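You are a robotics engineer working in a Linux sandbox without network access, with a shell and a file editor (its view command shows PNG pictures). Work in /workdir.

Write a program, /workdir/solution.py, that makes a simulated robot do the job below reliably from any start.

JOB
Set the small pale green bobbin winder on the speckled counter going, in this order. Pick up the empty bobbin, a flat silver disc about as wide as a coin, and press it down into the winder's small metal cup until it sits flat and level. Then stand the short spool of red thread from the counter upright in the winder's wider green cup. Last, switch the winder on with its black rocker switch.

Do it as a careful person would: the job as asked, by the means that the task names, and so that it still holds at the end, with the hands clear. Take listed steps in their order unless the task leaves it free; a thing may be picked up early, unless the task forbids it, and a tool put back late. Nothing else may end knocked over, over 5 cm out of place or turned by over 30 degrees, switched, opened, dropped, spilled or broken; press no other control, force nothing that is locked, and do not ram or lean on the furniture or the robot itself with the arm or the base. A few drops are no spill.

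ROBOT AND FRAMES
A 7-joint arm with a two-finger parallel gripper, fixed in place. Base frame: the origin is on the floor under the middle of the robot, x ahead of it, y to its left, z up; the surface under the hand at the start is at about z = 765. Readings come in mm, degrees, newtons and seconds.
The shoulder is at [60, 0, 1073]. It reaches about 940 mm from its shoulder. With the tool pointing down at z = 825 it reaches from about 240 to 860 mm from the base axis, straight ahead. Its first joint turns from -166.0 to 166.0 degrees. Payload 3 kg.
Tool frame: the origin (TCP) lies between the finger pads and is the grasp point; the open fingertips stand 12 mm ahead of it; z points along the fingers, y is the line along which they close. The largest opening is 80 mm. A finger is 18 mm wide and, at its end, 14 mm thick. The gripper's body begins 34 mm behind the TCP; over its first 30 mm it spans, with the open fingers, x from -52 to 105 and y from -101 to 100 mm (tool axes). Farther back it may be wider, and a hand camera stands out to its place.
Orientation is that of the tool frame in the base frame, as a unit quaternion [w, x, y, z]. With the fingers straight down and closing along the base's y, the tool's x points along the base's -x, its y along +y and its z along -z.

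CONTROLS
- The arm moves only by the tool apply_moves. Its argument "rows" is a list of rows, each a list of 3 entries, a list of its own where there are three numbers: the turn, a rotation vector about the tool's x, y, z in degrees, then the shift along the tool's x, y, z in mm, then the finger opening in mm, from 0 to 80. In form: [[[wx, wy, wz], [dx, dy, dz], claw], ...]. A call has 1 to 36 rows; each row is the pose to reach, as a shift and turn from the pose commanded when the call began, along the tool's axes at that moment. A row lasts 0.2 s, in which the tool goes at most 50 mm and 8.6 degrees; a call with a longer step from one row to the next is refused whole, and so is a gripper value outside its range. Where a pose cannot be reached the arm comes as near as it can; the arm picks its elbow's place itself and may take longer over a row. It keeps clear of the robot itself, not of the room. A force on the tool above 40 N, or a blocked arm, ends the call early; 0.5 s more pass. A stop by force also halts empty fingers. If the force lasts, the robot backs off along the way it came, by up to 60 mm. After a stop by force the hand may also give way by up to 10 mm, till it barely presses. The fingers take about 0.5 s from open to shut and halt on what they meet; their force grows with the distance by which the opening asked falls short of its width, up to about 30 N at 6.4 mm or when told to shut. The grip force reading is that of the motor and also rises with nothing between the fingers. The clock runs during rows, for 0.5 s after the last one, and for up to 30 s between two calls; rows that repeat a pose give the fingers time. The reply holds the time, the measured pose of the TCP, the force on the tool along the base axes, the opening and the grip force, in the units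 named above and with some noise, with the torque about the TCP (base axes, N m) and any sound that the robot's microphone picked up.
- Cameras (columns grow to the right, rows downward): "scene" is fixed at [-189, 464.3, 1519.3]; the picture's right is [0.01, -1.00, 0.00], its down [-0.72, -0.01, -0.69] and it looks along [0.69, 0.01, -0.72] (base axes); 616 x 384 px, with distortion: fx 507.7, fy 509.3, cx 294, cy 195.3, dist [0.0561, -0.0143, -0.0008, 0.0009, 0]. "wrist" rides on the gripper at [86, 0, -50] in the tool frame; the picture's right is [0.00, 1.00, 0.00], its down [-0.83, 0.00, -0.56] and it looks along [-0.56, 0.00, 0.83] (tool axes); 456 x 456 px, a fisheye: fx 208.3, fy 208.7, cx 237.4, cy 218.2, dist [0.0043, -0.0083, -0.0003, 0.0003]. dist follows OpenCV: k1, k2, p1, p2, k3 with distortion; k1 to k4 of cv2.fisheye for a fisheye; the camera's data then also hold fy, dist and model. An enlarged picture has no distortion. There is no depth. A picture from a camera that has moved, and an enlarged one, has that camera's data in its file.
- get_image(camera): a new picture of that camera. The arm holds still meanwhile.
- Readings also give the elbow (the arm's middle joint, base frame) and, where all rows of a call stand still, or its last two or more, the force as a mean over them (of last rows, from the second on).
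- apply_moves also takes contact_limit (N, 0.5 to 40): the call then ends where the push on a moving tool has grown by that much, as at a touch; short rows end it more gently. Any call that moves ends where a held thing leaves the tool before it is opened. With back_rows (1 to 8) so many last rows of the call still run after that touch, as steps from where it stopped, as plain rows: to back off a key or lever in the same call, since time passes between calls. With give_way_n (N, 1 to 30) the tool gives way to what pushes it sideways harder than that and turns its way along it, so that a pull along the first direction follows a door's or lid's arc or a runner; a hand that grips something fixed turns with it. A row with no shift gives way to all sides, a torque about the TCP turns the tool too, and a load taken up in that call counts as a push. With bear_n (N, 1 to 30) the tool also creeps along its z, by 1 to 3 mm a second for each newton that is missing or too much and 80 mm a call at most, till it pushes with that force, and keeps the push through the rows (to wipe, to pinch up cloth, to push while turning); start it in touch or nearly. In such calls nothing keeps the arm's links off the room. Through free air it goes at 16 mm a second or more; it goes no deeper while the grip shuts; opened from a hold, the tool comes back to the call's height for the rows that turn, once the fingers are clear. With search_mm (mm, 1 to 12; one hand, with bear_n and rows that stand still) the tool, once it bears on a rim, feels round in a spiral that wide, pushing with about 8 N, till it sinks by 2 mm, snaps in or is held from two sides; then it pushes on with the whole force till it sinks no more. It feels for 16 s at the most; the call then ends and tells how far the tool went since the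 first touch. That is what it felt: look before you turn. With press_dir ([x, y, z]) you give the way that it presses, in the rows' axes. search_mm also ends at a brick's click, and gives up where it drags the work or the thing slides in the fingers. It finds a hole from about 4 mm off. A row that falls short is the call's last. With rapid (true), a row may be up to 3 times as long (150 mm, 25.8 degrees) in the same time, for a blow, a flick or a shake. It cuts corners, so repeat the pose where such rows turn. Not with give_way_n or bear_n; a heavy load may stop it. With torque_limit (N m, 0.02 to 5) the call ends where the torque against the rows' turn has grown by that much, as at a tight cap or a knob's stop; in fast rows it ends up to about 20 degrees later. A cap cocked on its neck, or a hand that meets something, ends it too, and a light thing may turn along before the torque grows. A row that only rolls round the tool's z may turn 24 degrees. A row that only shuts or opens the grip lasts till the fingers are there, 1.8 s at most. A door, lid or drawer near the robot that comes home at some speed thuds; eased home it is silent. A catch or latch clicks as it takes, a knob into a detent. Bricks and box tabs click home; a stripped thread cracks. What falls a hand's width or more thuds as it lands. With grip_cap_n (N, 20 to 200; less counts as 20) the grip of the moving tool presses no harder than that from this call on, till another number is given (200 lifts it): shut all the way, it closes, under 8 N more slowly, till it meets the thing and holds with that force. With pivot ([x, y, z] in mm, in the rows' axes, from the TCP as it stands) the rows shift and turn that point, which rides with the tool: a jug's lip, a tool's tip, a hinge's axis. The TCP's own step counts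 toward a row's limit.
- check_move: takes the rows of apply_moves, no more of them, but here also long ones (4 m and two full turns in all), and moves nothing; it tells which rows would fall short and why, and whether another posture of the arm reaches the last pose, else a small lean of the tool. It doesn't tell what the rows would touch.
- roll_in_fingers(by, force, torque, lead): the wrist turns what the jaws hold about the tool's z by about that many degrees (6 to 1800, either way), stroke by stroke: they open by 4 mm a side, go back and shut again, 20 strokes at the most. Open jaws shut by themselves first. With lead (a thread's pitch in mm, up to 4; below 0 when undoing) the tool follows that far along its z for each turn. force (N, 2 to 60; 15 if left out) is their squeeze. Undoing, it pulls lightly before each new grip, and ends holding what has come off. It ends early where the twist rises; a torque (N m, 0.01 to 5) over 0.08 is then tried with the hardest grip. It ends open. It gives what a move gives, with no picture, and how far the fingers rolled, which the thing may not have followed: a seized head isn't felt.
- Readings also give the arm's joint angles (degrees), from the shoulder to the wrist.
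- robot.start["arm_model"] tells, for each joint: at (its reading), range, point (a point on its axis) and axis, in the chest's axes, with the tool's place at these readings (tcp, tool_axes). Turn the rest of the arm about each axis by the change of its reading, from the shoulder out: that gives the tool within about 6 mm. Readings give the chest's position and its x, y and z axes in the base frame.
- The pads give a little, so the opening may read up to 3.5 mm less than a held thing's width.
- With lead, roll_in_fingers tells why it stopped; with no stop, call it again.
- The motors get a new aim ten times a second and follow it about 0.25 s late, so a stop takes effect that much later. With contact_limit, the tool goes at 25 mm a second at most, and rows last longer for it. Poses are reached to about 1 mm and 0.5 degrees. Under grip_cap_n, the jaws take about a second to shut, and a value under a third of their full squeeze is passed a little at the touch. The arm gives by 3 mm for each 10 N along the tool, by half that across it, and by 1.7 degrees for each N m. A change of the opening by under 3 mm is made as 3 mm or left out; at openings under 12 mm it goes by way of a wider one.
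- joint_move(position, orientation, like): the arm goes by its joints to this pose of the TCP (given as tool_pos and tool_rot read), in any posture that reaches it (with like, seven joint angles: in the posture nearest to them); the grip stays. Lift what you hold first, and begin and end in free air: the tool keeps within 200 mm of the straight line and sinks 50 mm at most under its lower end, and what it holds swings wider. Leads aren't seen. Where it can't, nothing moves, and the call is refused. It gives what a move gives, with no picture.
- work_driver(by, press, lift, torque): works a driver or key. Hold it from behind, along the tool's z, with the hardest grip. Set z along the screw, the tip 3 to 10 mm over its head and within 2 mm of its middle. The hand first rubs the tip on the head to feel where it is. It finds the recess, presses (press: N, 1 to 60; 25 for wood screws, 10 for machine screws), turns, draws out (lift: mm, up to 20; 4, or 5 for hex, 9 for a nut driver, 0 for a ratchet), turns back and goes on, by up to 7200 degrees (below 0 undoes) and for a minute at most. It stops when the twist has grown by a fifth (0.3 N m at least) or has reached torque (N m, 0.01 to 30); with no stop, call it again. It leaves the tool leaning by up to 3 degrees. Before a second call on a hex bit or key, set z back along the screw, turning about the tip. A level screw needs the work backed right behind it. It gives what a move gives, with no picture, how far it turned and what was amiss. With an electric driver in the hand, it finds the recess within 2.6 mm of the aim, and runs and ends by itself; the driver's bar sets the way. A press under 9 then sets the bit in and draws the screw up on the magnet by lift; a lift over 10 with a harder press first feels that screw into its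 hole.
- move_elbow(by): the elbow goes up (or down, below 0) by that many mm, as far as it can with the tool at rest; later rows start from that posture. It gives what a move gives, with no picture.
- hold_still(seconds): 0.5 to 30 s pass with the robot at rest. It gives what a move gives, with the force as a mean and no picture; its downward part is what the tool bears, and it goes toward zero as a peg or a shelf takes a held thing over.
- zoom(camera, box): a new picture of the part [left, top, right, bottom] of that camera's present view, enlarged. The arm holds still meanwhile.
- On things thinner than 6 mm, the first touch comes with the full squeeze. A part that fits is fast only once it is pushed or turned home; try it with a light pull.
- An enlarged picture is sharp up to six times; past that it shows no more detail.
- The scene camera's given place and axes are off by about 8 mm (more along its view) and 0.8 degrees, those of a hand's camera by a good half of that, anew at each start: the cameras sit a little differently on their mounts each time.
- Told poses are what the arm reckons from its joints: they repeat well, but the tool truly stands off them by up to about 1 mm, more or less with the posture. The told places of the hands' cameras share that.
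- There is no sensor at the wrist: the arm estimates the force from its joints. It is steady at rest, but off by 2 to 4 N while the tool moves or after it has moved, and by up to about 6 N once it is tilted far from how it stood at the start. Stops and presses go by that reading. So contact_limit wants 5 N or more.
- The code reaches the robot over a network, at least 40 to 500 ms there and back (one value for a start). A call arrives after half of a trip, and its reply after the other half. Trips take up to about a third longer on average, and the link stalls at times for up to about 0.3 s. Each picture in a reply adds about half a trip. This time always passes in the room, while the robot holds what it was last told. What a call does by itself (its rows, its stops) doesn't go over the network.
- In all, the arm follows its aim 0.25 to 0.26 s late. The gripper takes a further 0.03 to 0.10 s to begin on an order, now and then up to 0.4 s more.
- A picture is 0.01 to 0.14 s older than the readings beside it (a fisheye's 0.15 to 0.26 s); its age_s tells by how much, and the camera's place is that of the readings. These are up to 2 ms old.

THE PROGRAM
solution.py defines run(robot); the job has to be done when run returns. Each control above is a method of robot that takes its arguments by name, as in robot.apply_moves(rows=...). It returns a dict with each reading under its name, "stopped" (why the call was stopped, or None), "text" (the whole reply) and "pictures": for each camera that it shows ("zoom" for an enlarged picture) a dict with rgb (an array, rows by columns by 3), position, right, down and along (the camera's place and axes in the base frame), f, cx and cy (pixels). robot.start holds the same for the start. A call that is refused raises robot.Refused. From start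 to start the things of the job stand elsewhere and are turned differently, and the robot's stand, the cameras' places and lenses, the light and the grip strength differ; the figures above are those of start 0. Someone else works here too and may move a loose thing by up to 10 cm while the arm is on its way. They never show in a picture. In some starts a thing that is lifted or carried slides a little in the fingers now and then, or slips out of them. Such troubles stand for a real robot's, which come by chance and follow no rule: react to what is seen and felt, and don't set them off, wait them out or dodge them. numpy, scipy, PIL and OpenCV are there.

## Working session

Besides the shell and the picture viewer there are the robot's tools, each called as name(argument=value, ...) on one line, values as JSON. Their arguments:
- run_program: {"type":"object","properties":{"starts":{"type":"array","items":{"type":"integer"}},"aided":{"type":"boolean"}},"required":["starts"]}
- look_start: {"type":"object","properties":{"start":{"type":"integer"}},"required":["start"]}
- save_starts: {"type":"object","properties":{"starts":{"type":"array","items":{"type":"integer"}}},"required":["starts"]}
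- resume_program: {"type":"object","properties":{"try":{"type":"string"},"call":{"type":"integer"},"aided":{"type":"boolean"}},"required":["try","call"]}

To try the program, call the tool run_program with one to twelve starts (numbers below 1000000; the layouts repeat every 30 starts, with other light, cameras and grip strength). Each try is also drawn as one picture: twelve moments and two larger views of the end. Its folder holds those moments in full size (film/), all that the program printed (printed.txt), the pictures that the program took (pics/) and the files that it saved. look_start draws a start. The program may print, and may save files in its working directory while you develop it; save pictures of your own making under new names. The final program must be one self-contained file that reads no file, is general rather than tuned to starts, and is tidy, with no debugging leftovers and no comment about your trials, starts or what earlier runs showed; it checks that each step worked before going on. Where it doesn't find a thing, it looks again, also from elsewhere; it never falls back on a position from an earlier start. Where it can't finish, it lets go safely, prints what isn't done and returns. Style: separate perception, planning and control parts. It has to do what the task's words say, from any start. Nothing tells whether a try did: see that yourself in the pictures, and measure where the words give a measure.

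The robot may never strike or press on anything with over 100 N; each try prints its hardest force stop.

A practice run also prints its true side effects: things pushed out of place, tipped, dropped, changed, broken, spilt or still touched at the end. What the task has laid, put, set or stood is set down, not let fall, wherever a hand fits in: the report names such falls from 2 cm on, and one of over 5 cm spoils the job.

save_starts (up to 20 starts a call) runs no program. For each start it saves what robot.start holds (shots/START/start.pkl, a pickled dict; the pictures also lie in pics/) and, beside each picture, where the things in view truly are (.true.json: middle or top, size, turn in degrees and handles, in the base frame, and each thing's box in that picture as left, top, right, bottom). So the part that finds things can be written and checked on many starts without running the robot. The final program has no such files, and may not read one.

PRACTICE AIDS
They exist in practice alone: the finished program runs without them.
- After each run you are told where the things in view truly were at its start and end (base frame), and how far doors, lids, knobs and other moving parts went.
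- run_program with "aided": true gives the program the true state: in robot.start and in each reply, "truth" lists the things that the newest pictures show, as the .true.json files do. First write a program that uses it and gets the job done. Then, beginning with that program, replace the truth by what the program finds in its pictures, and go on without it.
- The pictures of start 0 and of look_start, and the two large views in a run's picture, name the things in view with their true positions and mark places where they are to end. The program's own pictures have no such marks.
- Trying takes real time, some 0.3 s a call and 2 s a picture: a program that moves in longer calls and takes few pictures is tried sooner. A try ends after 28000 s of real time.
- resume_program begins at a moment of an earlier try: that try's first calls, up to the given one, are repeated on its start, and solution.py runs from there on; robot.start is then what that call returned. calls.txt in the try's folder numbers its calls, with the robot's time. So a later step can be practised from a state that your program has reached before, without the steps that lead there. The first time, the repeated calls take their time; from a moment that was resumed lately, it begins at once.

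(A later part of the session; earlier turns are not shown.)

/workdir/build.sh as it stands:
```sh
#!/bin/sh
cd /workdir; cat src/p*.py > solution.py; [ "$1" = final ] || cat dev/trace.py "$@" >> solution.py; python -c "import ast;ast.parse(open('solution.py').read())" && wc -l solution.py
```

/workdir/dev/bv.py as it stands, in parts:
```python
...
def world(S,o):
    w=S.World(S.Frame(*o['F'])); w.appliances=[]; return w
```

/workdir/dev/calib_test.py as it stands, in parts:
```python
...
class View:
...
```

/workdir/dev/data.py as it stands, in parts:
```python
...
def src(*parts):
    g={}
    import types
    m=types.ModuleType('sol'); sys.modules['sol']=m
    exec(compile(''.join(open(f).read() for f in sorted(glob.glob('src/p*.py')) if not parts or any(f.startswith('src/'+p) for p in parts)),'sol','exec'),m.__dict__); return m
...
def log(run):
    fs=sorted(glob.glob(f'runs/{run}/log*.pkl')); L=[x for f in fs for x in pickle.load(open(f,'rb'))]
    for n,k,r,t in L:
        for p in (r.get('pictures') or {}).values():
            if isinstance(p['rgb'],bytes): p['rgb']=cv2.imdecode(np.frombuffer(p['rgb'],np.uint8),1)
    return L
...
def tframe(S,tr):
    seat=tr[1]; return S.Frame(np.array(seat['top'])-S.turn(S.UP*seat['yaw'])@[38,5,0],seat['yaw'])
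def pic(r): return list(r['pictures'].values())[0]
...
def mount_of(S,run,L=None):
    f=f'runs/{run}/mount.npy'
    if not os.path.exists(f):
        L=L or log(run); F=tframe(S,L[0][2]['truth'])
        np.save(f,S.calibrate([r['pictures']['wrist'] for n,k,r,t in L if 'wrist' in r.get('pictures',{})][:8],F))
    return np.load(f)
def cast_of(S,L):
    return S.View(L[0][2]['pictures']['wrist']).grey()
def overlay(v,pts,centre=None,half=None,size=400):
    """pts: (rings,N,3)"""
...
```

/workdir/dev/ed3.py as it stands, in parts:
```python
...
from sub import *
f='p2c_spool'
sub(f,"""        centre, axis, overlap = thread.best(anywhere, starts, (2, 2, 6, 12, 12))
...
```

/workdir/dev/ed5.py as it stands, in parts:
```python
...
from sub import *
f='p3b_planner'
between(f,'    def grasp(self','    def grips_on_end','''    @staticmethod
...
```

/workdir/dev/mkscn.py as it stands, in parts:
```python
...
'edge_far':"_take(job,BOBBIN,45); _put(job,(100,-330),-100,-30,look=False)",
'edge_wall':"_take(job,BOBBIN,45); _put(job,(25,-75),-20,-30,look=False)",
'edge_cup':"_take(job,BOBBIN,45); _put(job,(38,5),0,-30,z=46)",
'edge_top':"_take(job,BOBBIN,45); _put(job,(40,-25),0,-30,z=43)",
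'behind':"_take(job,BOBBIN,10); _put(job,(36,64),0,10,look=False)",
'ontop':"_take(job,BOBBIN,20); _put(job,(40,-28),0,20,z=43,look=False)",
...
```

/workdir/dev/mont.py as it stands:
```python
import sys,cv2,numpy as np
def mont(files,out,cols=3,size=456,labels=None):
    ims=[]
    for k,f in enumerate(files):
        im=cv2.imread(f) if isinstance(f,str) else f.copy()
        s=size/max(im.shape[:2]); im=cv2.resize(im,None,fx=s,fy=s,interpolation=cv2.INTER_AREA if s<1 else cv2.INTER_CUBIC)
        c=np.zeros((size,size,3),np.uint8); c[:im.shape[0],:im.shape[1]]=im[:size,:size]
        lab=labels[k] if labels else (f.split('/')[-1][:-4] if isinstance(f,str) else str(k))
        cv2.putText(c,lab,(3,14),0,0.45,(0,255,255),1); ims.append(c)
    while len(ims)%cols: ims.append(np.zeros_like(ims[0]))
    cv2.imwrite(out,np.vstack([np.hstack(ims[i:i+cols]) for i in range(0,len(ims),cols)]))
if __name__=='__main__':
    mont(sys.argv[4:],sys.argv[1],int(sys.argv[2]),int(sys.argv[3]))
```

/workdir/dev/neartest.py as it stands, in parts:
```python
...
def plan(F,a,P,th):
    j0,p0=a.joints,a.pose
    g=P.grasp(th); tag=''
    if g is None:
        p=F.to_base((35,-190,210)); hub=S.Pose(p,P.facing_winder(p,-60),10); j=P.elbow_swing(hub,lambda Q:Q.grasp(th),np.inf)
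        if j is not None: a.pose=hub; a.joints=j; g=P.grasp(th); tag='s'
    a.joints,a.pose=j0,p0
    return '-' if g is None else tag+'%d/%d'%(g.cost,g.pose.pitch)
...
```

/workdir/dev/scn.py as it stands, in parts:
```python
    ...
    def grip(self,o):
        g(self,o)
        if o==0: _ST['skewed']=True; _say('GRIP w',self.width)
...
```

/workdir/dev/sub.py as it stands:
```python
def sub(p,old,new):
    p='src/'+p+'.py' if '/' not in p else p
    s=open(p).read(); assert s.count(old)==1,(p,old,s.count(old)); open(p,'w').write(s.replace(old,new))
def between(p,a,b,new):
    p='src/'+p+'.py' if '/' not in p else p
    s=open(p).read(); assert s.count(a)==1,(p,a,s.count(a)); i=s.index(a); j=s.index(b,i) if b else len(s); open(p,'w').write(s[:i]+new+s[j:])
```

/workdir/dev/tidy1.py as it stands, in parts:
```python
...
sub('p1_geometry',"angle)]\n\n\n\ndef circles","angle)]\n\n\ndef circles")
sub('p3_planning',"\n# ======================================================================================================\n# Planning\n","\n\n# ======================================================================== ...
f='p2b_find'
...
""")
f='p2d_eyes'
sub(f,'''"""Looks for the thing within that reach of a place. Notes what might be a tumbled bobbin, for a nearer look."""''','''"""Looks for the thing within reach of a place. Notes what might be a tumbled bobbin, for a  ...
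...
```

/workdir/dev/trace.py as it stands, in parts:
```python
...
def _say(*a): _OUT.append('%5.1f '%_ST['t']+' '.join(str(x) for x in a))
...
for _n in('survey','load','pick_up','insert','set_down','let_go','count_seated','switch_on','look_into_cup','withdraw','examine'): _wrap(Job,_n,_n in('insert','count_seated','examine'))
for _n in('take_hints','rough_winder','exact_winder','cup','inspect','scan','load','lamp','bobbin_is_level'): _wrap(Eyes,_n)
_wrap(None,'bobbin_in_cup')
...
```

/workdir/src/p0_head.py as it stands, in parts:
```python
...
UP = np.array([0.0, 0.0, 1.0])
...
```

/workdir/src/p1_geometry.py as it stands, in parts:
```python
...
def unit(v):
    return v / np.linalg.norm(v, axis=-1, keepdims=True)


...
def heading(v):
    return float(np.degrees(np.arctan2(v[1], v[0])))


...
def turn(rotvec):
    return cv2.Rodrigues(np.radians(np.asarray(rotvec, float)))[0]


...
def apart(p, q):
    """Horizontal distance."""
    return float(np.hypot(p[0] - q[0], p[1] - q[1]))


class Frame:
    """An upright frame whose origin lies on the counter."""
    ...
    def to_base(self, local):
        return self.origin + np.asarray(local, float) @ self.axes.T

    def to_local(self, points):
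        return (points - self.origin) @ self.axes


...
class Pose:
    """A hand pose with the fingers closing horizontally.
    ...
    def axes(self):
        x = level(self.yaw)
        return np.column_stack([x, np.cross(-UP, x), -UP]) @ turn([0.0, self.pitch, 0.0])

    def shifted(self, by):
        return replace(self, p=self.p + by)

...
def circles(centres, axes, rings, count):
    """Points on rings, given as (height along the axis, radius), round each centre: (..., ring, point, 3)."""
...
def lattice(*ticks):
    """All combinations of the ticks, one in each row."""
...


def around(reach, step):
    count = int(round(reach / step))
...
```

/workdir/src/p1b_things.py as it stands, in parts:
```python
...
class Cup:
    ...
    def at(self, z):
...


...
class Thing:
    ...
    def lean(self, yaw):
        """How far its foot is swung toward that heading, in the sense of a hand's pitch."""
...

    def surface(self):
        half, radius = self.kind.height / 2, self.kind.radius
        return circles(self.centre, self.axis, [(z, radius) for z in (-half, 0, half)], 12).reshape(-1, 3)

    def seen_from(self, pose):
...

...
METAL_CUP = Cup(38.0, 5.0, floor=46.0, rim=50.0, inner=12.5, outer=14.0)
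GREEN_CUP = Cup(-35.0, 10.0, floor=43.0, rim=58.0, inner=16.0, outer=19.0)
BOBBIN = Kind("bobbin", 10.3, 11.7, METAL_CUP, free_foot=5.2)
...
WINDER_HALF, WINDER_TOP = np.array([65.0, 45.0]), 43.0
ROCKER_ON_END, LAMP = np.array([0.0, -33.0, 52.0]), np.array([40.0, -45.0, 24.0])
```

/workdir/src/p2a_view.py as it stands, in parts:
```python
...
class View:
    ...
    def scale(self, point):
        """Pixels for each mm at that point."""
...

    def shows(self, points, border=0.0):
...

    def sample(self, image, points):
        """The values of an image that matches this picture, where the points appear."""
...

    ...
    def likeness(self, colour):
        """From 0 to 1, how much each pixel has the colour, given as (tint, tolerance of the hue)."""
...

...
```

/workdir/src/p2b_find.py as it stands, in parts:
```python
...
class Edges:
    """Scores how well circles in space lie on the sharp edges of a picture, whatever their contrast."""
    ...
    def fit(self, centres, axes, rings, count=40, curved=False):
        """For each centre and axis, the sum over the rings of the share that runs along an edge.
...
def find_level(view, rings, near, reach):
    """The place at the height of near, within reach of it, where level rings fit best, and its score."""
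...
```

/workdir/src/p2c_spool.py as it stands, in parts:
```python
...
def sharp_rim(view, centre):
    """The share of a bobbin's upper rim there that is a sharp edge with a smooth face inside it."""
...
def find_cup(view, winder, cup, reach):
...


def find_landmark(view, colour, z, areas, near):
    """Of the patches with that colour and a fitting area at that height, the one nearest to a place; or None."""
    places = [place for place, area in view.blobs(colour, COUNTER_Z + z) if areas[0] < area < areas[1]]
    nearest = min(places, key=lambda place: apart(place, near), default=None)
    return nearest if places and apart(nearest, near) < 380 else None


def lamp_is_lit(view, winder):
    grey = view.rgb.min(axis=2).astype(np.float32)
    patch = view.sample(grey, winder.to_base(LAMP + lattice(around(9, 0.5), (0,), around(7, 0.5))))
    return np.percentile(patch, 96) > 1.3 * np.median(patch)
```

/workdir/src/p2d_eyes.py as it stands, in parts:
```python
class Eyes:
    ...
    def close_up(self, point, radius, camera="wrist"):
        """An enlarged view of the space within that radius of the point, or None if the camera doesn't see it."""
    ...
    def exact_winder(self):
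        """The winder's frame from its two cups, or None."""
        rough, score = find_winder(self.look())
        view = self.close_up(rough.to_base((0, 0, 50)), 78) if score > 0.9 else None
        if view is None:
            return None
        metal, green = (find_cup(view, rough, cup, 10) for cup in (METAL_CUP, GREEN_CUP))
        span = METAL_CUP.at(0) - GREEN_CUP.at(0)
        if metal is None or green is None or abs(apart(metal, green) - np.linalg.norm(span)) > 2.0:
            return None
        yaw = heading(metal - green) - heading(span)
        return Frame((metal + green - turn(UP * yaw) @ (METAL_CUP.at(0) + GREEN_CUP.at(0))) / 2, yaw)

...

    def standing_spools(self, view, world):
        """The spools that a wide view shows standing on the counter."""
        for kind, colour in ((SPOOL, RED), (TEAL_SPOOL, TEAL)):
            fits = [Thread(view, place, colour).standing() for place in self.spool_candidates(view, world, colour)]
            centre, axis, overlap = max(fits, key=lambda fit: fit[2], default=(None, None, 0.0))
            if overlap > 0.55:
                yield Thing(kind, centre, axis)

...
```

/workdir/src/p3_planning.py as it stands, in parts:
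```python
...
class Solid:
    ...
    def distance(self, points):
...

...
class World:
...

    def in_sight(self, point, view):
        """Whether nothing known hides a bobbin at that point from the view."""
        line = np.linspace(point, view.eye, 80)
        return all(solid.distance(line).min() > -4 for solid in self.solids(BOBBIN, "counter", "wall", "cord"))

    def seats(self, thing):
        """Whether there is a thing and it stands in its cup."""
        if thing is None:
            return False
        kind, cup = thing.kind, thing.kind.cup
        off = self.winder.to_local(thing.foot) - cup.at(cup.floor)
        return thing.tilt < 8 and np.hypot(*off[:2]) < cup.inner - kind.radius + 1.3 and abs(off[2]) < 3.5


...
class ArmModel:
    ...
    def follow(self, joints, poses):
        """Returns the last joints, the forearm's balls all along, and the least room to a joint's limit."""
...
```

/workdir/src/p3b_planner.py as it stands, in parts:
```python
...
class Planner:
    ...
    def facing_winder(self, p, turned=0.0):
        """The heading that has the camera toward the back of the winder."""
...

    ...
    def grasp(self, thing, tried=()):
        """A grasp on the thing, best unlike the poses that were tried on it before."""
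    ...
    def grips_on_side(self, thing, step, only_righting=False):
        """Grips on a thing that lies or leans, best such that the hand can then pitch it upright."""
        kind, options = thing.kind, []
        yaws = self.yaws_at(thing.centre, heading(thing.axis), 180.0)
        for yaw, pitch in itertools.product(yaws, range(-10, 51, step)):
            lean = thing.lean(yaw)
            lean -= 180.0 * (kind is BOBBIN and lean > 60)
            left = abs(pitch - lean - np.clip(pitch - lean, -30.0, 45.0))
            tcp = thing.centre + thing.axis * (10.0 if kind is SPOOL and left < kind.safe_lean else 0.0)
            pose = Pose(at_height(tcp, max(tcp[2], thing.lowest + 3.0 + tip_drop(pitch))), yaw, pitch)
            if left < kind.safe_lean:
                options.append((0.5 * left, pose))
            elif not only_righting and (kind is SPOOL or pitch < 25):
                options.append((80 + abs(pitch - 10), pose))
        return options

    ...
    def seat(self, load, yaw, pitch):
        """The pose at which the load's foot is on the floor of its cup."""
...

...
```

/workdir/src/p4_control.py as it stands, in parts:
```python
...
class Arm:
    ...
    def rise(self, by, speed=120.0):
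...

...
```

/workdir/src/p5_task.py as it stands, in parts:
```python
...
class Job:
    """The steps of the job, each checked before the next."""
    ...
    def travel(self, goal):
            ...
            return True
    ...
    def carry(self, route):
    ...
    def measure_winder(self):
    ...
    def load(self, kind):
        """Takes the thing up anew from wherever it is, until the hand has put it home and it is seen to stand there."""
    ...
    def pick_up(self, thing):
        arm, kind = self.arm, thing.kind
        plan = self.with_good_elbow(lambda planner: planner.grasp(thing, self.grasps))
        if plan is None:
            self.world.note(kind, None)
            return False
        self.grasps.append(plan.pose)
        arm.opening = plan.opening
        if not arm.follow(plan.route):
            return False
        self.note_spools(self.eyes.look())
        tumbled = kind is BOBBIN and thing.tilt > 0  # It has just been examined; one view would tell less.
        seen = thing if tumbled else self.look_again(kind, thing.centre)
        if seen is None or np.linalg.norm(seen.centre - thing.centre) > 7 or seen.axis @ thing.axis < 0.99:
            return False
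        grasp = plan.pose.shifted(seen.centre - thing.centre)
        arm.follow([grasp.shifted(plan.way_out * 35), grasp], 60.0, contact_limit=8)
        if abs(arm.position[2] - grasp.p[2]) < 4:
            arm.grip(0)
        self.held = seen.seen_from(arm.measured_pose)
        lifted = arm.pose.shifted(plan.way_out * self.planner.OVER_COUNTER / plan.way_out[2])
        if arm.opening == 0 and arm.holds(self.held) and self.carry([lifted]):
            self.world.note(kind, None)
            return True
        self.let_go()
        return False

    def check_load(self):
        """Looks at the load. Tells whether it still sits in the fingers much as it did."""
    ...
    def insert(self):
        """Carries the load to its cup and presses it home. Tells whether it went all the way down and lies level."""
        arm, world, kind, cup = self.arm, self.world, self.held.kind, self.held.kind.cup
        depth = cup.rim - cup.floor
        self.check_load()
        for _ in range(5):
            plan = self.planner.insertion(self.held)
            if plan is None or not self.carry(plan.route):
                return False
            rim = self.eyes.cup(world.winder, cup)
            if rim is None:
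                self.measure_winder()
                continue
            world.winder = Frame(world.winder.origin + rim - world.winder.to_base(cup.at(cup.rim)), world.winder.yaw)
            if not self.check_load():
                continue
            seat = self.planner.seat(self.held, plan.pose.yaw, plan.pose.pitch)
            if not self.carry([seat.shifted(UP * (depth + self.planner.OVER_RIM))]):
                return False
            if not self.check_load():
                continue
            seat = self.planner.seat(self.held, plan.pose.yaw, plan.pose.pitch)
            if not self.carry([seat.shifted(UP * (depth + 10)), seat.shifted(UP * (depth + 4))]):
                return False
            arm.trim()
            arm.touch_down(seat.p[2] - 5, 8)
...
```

```bash
cd /workdir && cat > /tmp/f.py <<'EOF'
import sys; sys.path.insert(0,'dev')
from data import *
S=src('p0','p1','p2','p3_'); ims=[]
for run,i,loc in(('047_start70',173,(33.3,-23.4,48.9)),('047_start70',209,(32.1,-19.8,48.9)),('047_start74',48,(21.3,-35.8,48.9)),('047_start76',47,(20.7,-32.2,48.9))):
    L=log(run); F=tframe(S,L[0][2]['truth']); v=S.View(pic(L[i][2]),mount_of(S,run),cast_of(S,L)); c=F.to_base(loc)
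    c,sc=S.find_level(v,S.FLANGES,c,2); print(sc,S.sharp_rim(v,c),S.Edges(v).fit(c[None],S.UP,S.FLANGES,80,True),np.degrees(np.arcsin(S.unit(v.eye-c)[2])),v.sample(v.likeness(S.PALE_GREEN),S.circles(c,S.UP,[(5.6,r) for r in(2,4,6,8)],12)).mean())
    ims.append(overlay(v,S.circles(c,S.UP,S.FLANGES,30),size=380))
cv2.imwrite('m0.png',np.hstack(ims))
EOF
python /tmp/f.py
```

```text
1.1775025129318237 0.4375 [0.32235897] 9.522046023958813 0.0
1.1446382999420166 0.625 [0.3920438] 10.812008713620251 0.0
1.3695526123046875 0.08333333333333333 [0.21691474] 8.045806962607312 0.54074514
1.4027599096298218 0.16666666666666666 [0.10663935] 8.667403549042085 0.52947646
```

View /workdir/m0.png

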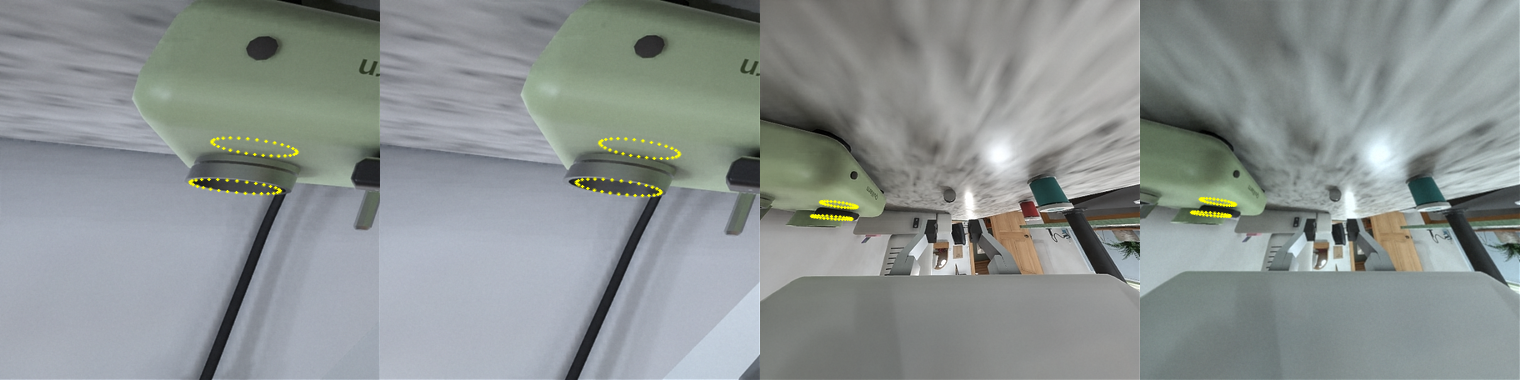

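```bash
cd /workdir && cat > /tmp/e3.py <<'EOF'
import sys; sys.path.insert(0,'dev')
from sub import *
between('p3_planning','    def in_sight','    def seats','''    def in_sight(self, point, view):
        """Whether the view looks down on that point, with nothing known in between that would hide a bobbin."""
        line, solids = np.linspace(point, view.eye, 80), self.solids(BOBBIN, "counter", "wall", "cord")
        return unit(view.eye - point)[2] > 0.27 and all(solid.distance(line).min() > -4 for solid in solids)

''')
sub('p1b_things','''    def surface(self):''','''    def met_from(self, yaw):
        """A bobbin's ends are alike: as its top counts the one that a hand with that heading would turn up."""
        return replace(self, axis=-self.axis) if self.kind is BOBBIN and self.lean(yaw) > 60 else self

    def surface(self):''')
sub('p3b_planner','''            lean = thing.lean(yaw)
            lean -= 180.0 * (kind is BOBBIN and lean > 60)
''','''            lean = thing.met_from(yaw).lean(yaw)
''')
sub('p5_task',"self.held = seen.seen_from(arm.measured_pose)","self.held = seen.met_from(grasp.yaw).seen_from(arm.measured_pose)")
sub('p1b_things',"np.array([40.0, -45.0, 24.0])","np.array([40.0, -45.0, 20.0])")
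between('p2c_spool','def lamp_is_lit',None,'''def lamp_is_lit(view, winder):
    """Whether there is a spot near the lamp's place that is much whiter than the body round it."""
    places = winder.to_base(LAMP + lattice(around(10, 0.7), around(7, 0.7), (0,)))
    rings = circles(places, unit(view.eye - places), [(0, 1.2), (0, 4.2)], 16)
    white = view.sample(view.rgb.min(axis=2).astype(np.float32), rings)
    return np.any(white[:, 0].min(axis=1) > 1.3 * np.percentile(white[:, 1], 75, axis=1) + 5)
''')
sub('p2c_spool','''def find_landmark''','''def winder_by_cups(metal, green):
    """The winder's frame from the places of its two cups, or None if one is missing or they don't suit."""
    span = METAL_CUP.at(0) - GREEN_CUP.at(0)
    if metal is None or green is None or abs(apart(metal, green) - np.linalg.norm(span)) > 2.0:
        return None
    yaw = heading(metal - green) - heading(span)
    return Frame((metal + green - turn(UP * yaw) @ (METAL_CUP.at(0) + GREEN_CUP.at(0))) / 2, yaw)


def find_landmark''')
between('p2d_eyes','''        if view is None:
            return None
        metal, green''','    def standing_spools','''        return view and winder_by_cups(*(find_cup(view, rough, cup, 10) for cup in (METAL_CUP, GREEN_CUP)))

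    def cup(self, winder, cup, reach):
        view = self.close_up(winder.to_base(cup.at(cup.rim)), 28 + reach)
        return view and find_cup(view, winder, cup, reach)

    def winder_at(self, winder, cup):
        """The winder's frame, exact at that cup; or None. If it has been nudged, both cups tell how it has turned."""
        rim = self.cup(winder, cup, 6)
        if rim is None:
            return None
        if apart(rim, winder.to_base(cup.at(cup.rim))) > 2.0:
            cups = (rim if other is cup else self.cup(winder, other, 14) for other in (METAL_CUP, GREEN_CUP))
            winder = winder_by_cups(*cups) or winder
        return Frame(rim - winder.axes @ cup.at(0), winder.yaw)

''')
between('p5_task','            rim = self.eyes.cup(','            if not self.check_load():\n                continue\n            seat = self.planner.seat(self.held, plan.pose.yaw, plan.pose.pitch)\n            if not self.carry([seat.shifted(UP * (depth + self','''            winder = self.eyes.winder_at(world.winder, cup)
            if winder is None:
                self.measure_winder()
                continue
            world.winder = winder
''')
sub('dev/trace.py',"'exact_winder','cup',","'exact_winder','winder_at',")
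EOF
python /tmp/e3.py && ./build.sh && awk 'length>120' src/*.py; sed -n '/def insert/,/def set_down/p' src/p5_task.py | head -30
cat > /tmp/l2.py <<'EOF'
import sys; sys.path.insert(0,'dev')
from data import *
S=src('p0','p1','p2'); np.set_printoptions(precision=2)
def ratio(view,winder):
    places = winder.to_base(S.LAMP + S.lattice(S.around(10, 0.7), S.around(7, 0.7), (0,)))
    rings = S.circles(places, S.unit(view.eye - places), [(0, 1.2), (0, 4.2)], 16)
    white = view.sample(view.rgb.min(axis=2).astype(np.float32), rings)
    return ((white[:,0].min(1)-5)/np.percentile(white[:,1],75,axis=1)).max()
lit=[];un=[];paint=[]
for f in sorted(glob.glob('runs/*/mount.npy')):
    run=f.split('/')[1]
    if not glob.glob(f'runs/{run}/log00.pkl'): continue
    L=log(run); tr=L[0][2].get('truth')
    if not tr or len(tr)<2 or 'top' not in tr[1]: continue
    F=tframe(S,tr); on=False
    for i,(n,k,r,t) in enumerate(L):
        for x in r.get('truth') or []:
            if x['name']=='bobbin winder spool holder': F=S.Frame(np.array(x['top'])-S.turn(S.UP*x['yaw'])@[-35,10,0],x['yaw'])
        if n=='zoom' and k['camera']=='wrist':
            v=S.View(pic(r),np.load(f)); p=F.to_base(S.LAMP); e=F.to_local(v.eye)
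            if t.endswith('lamp'): lit.append((round(ratio(v,F),2),run))
            elif 'switch' not in t and v.shows(p,18*v.scale(p)) and v.scale(p)>1.5 and e[1]<-90 and abs(e[0]-40)<80 and e[2]>150: un.append((round(ratio(v,F),2),run,i))
print(len(lit),sorted(lit)[:6]); print(len(un),sorted(un)[-6:])
EOF
python /tmp/l2.py
```

```text
1919 solution.py
    def insert(self):
        """Carries the load to its cup and presses it home. Tells whether it went all the way down and lies level."""
        arm, world, kind, cup = self.arm, self.world, self.held.kind, self.held.kind.cup
        depth = cup.rim - cup.floor
        self.check_load()
        for _ in range(5):
            plan = self.planner.insertion(self.held)
            if plan is None or not self.carry(plan.route):
                return False
            winder = self.eyes.winder_at(world.winder, cup)
            if winder is None:
                self.measure_winder()
                continue
            world.winder = winder
            if not self.check_load():
                continue
            seat = self.planner.seat(self.held, plan.pose.yaw, plan.pose.pitch)
            if not self.carry([seat.shifted(UP * (depth + self.planner.OVER_RIM))]):
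                return False
            if not self.check_load():
                continue
            seat = self.planner.seat(self.held, plan.pose.yaw, plan.pose.pitch)
            if not self.carry([seat.shifted(UP * (depth + 10)), seat.shifted(UP * (depth + 4))]):
                return False
            arm.trim()
            arm.touch_down(seat.p[2] - 5, 8)
            if not arm.holds(self.held):
                return False
            if arm.position[2] - seat.p[2] < 0.6 * depth:
                arm.grip(kind.opening)
27 [(np.float32(1.89), '047_start70'), (np.float32(1.93), '036_start139'), (np.float32(2.16), '047_start76'), (np.float32(2.23), '036_start136'), (np.float32(2.31), '039_start59'), (np.float32(2.34), '036_start138')]
38 [(np.float32(0.97), '047_start76', 133), (np.float32(0.97), '047_start76', 146), (np.float32(0.98), '044_start161', 230), (np.float32(0.98), '046_start67', 67), (np.float32(0.98), '047_start74', 145), (np.float32(1.01), '046_start61', 66)]
```

```bash
cd /workdir && cat >> dev/scn.py <<'EOF'
def _nudge(job,x,by):
    arm=job.arm; F=job.world.winder; arm.grip(0); p=F.to_base((x,-75,32)); pose=Pose(p,job.planner.facing_winder(p),10)
    job.travel(pose.shifted(UP*50)); arm.follow([pose],60.); arm.follow([pose.shifted(F.axes[:,1]*(19+by))],15.); arm.follow([pose],40.); arm.rise(60); _say('PUT')
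EOF
python - <<'EOF'
import sys; sys.path.insert(0,'dev')
from sub import *
sub('dev/mkscn.py',"(25,-75),-20,-30","(25,-66),-170,-30")
sub('dev/mkscn.py',"(38,5),0,-30,z=46","(38,5),-150,-30,z=46")
sub('dev/mkscn.py',"(40,-25),0,-30,z=43","(40,-27),-150,-30,z=43")
sub('dev/mkscn.py',"'behind':","""'nudge':"_nudge(job,50,5)",
'nudge2':"job.load(BOBBIN); _nudge(job,50,7); Job.load=(lambda f:lambda j,k:None if k is BOBBIN and not _ST.get('again') and _ST.update(again=1) is None else f(j,k))(Job.load)",
'behind':""")
EOF
python dev/mkscn.py 70:edge_search 80:edge_wall 81:edge_cup 82:edge_top 83:nudge 84:nudge2 85:b45 86:b65
```

```text
2001 solution.py
```

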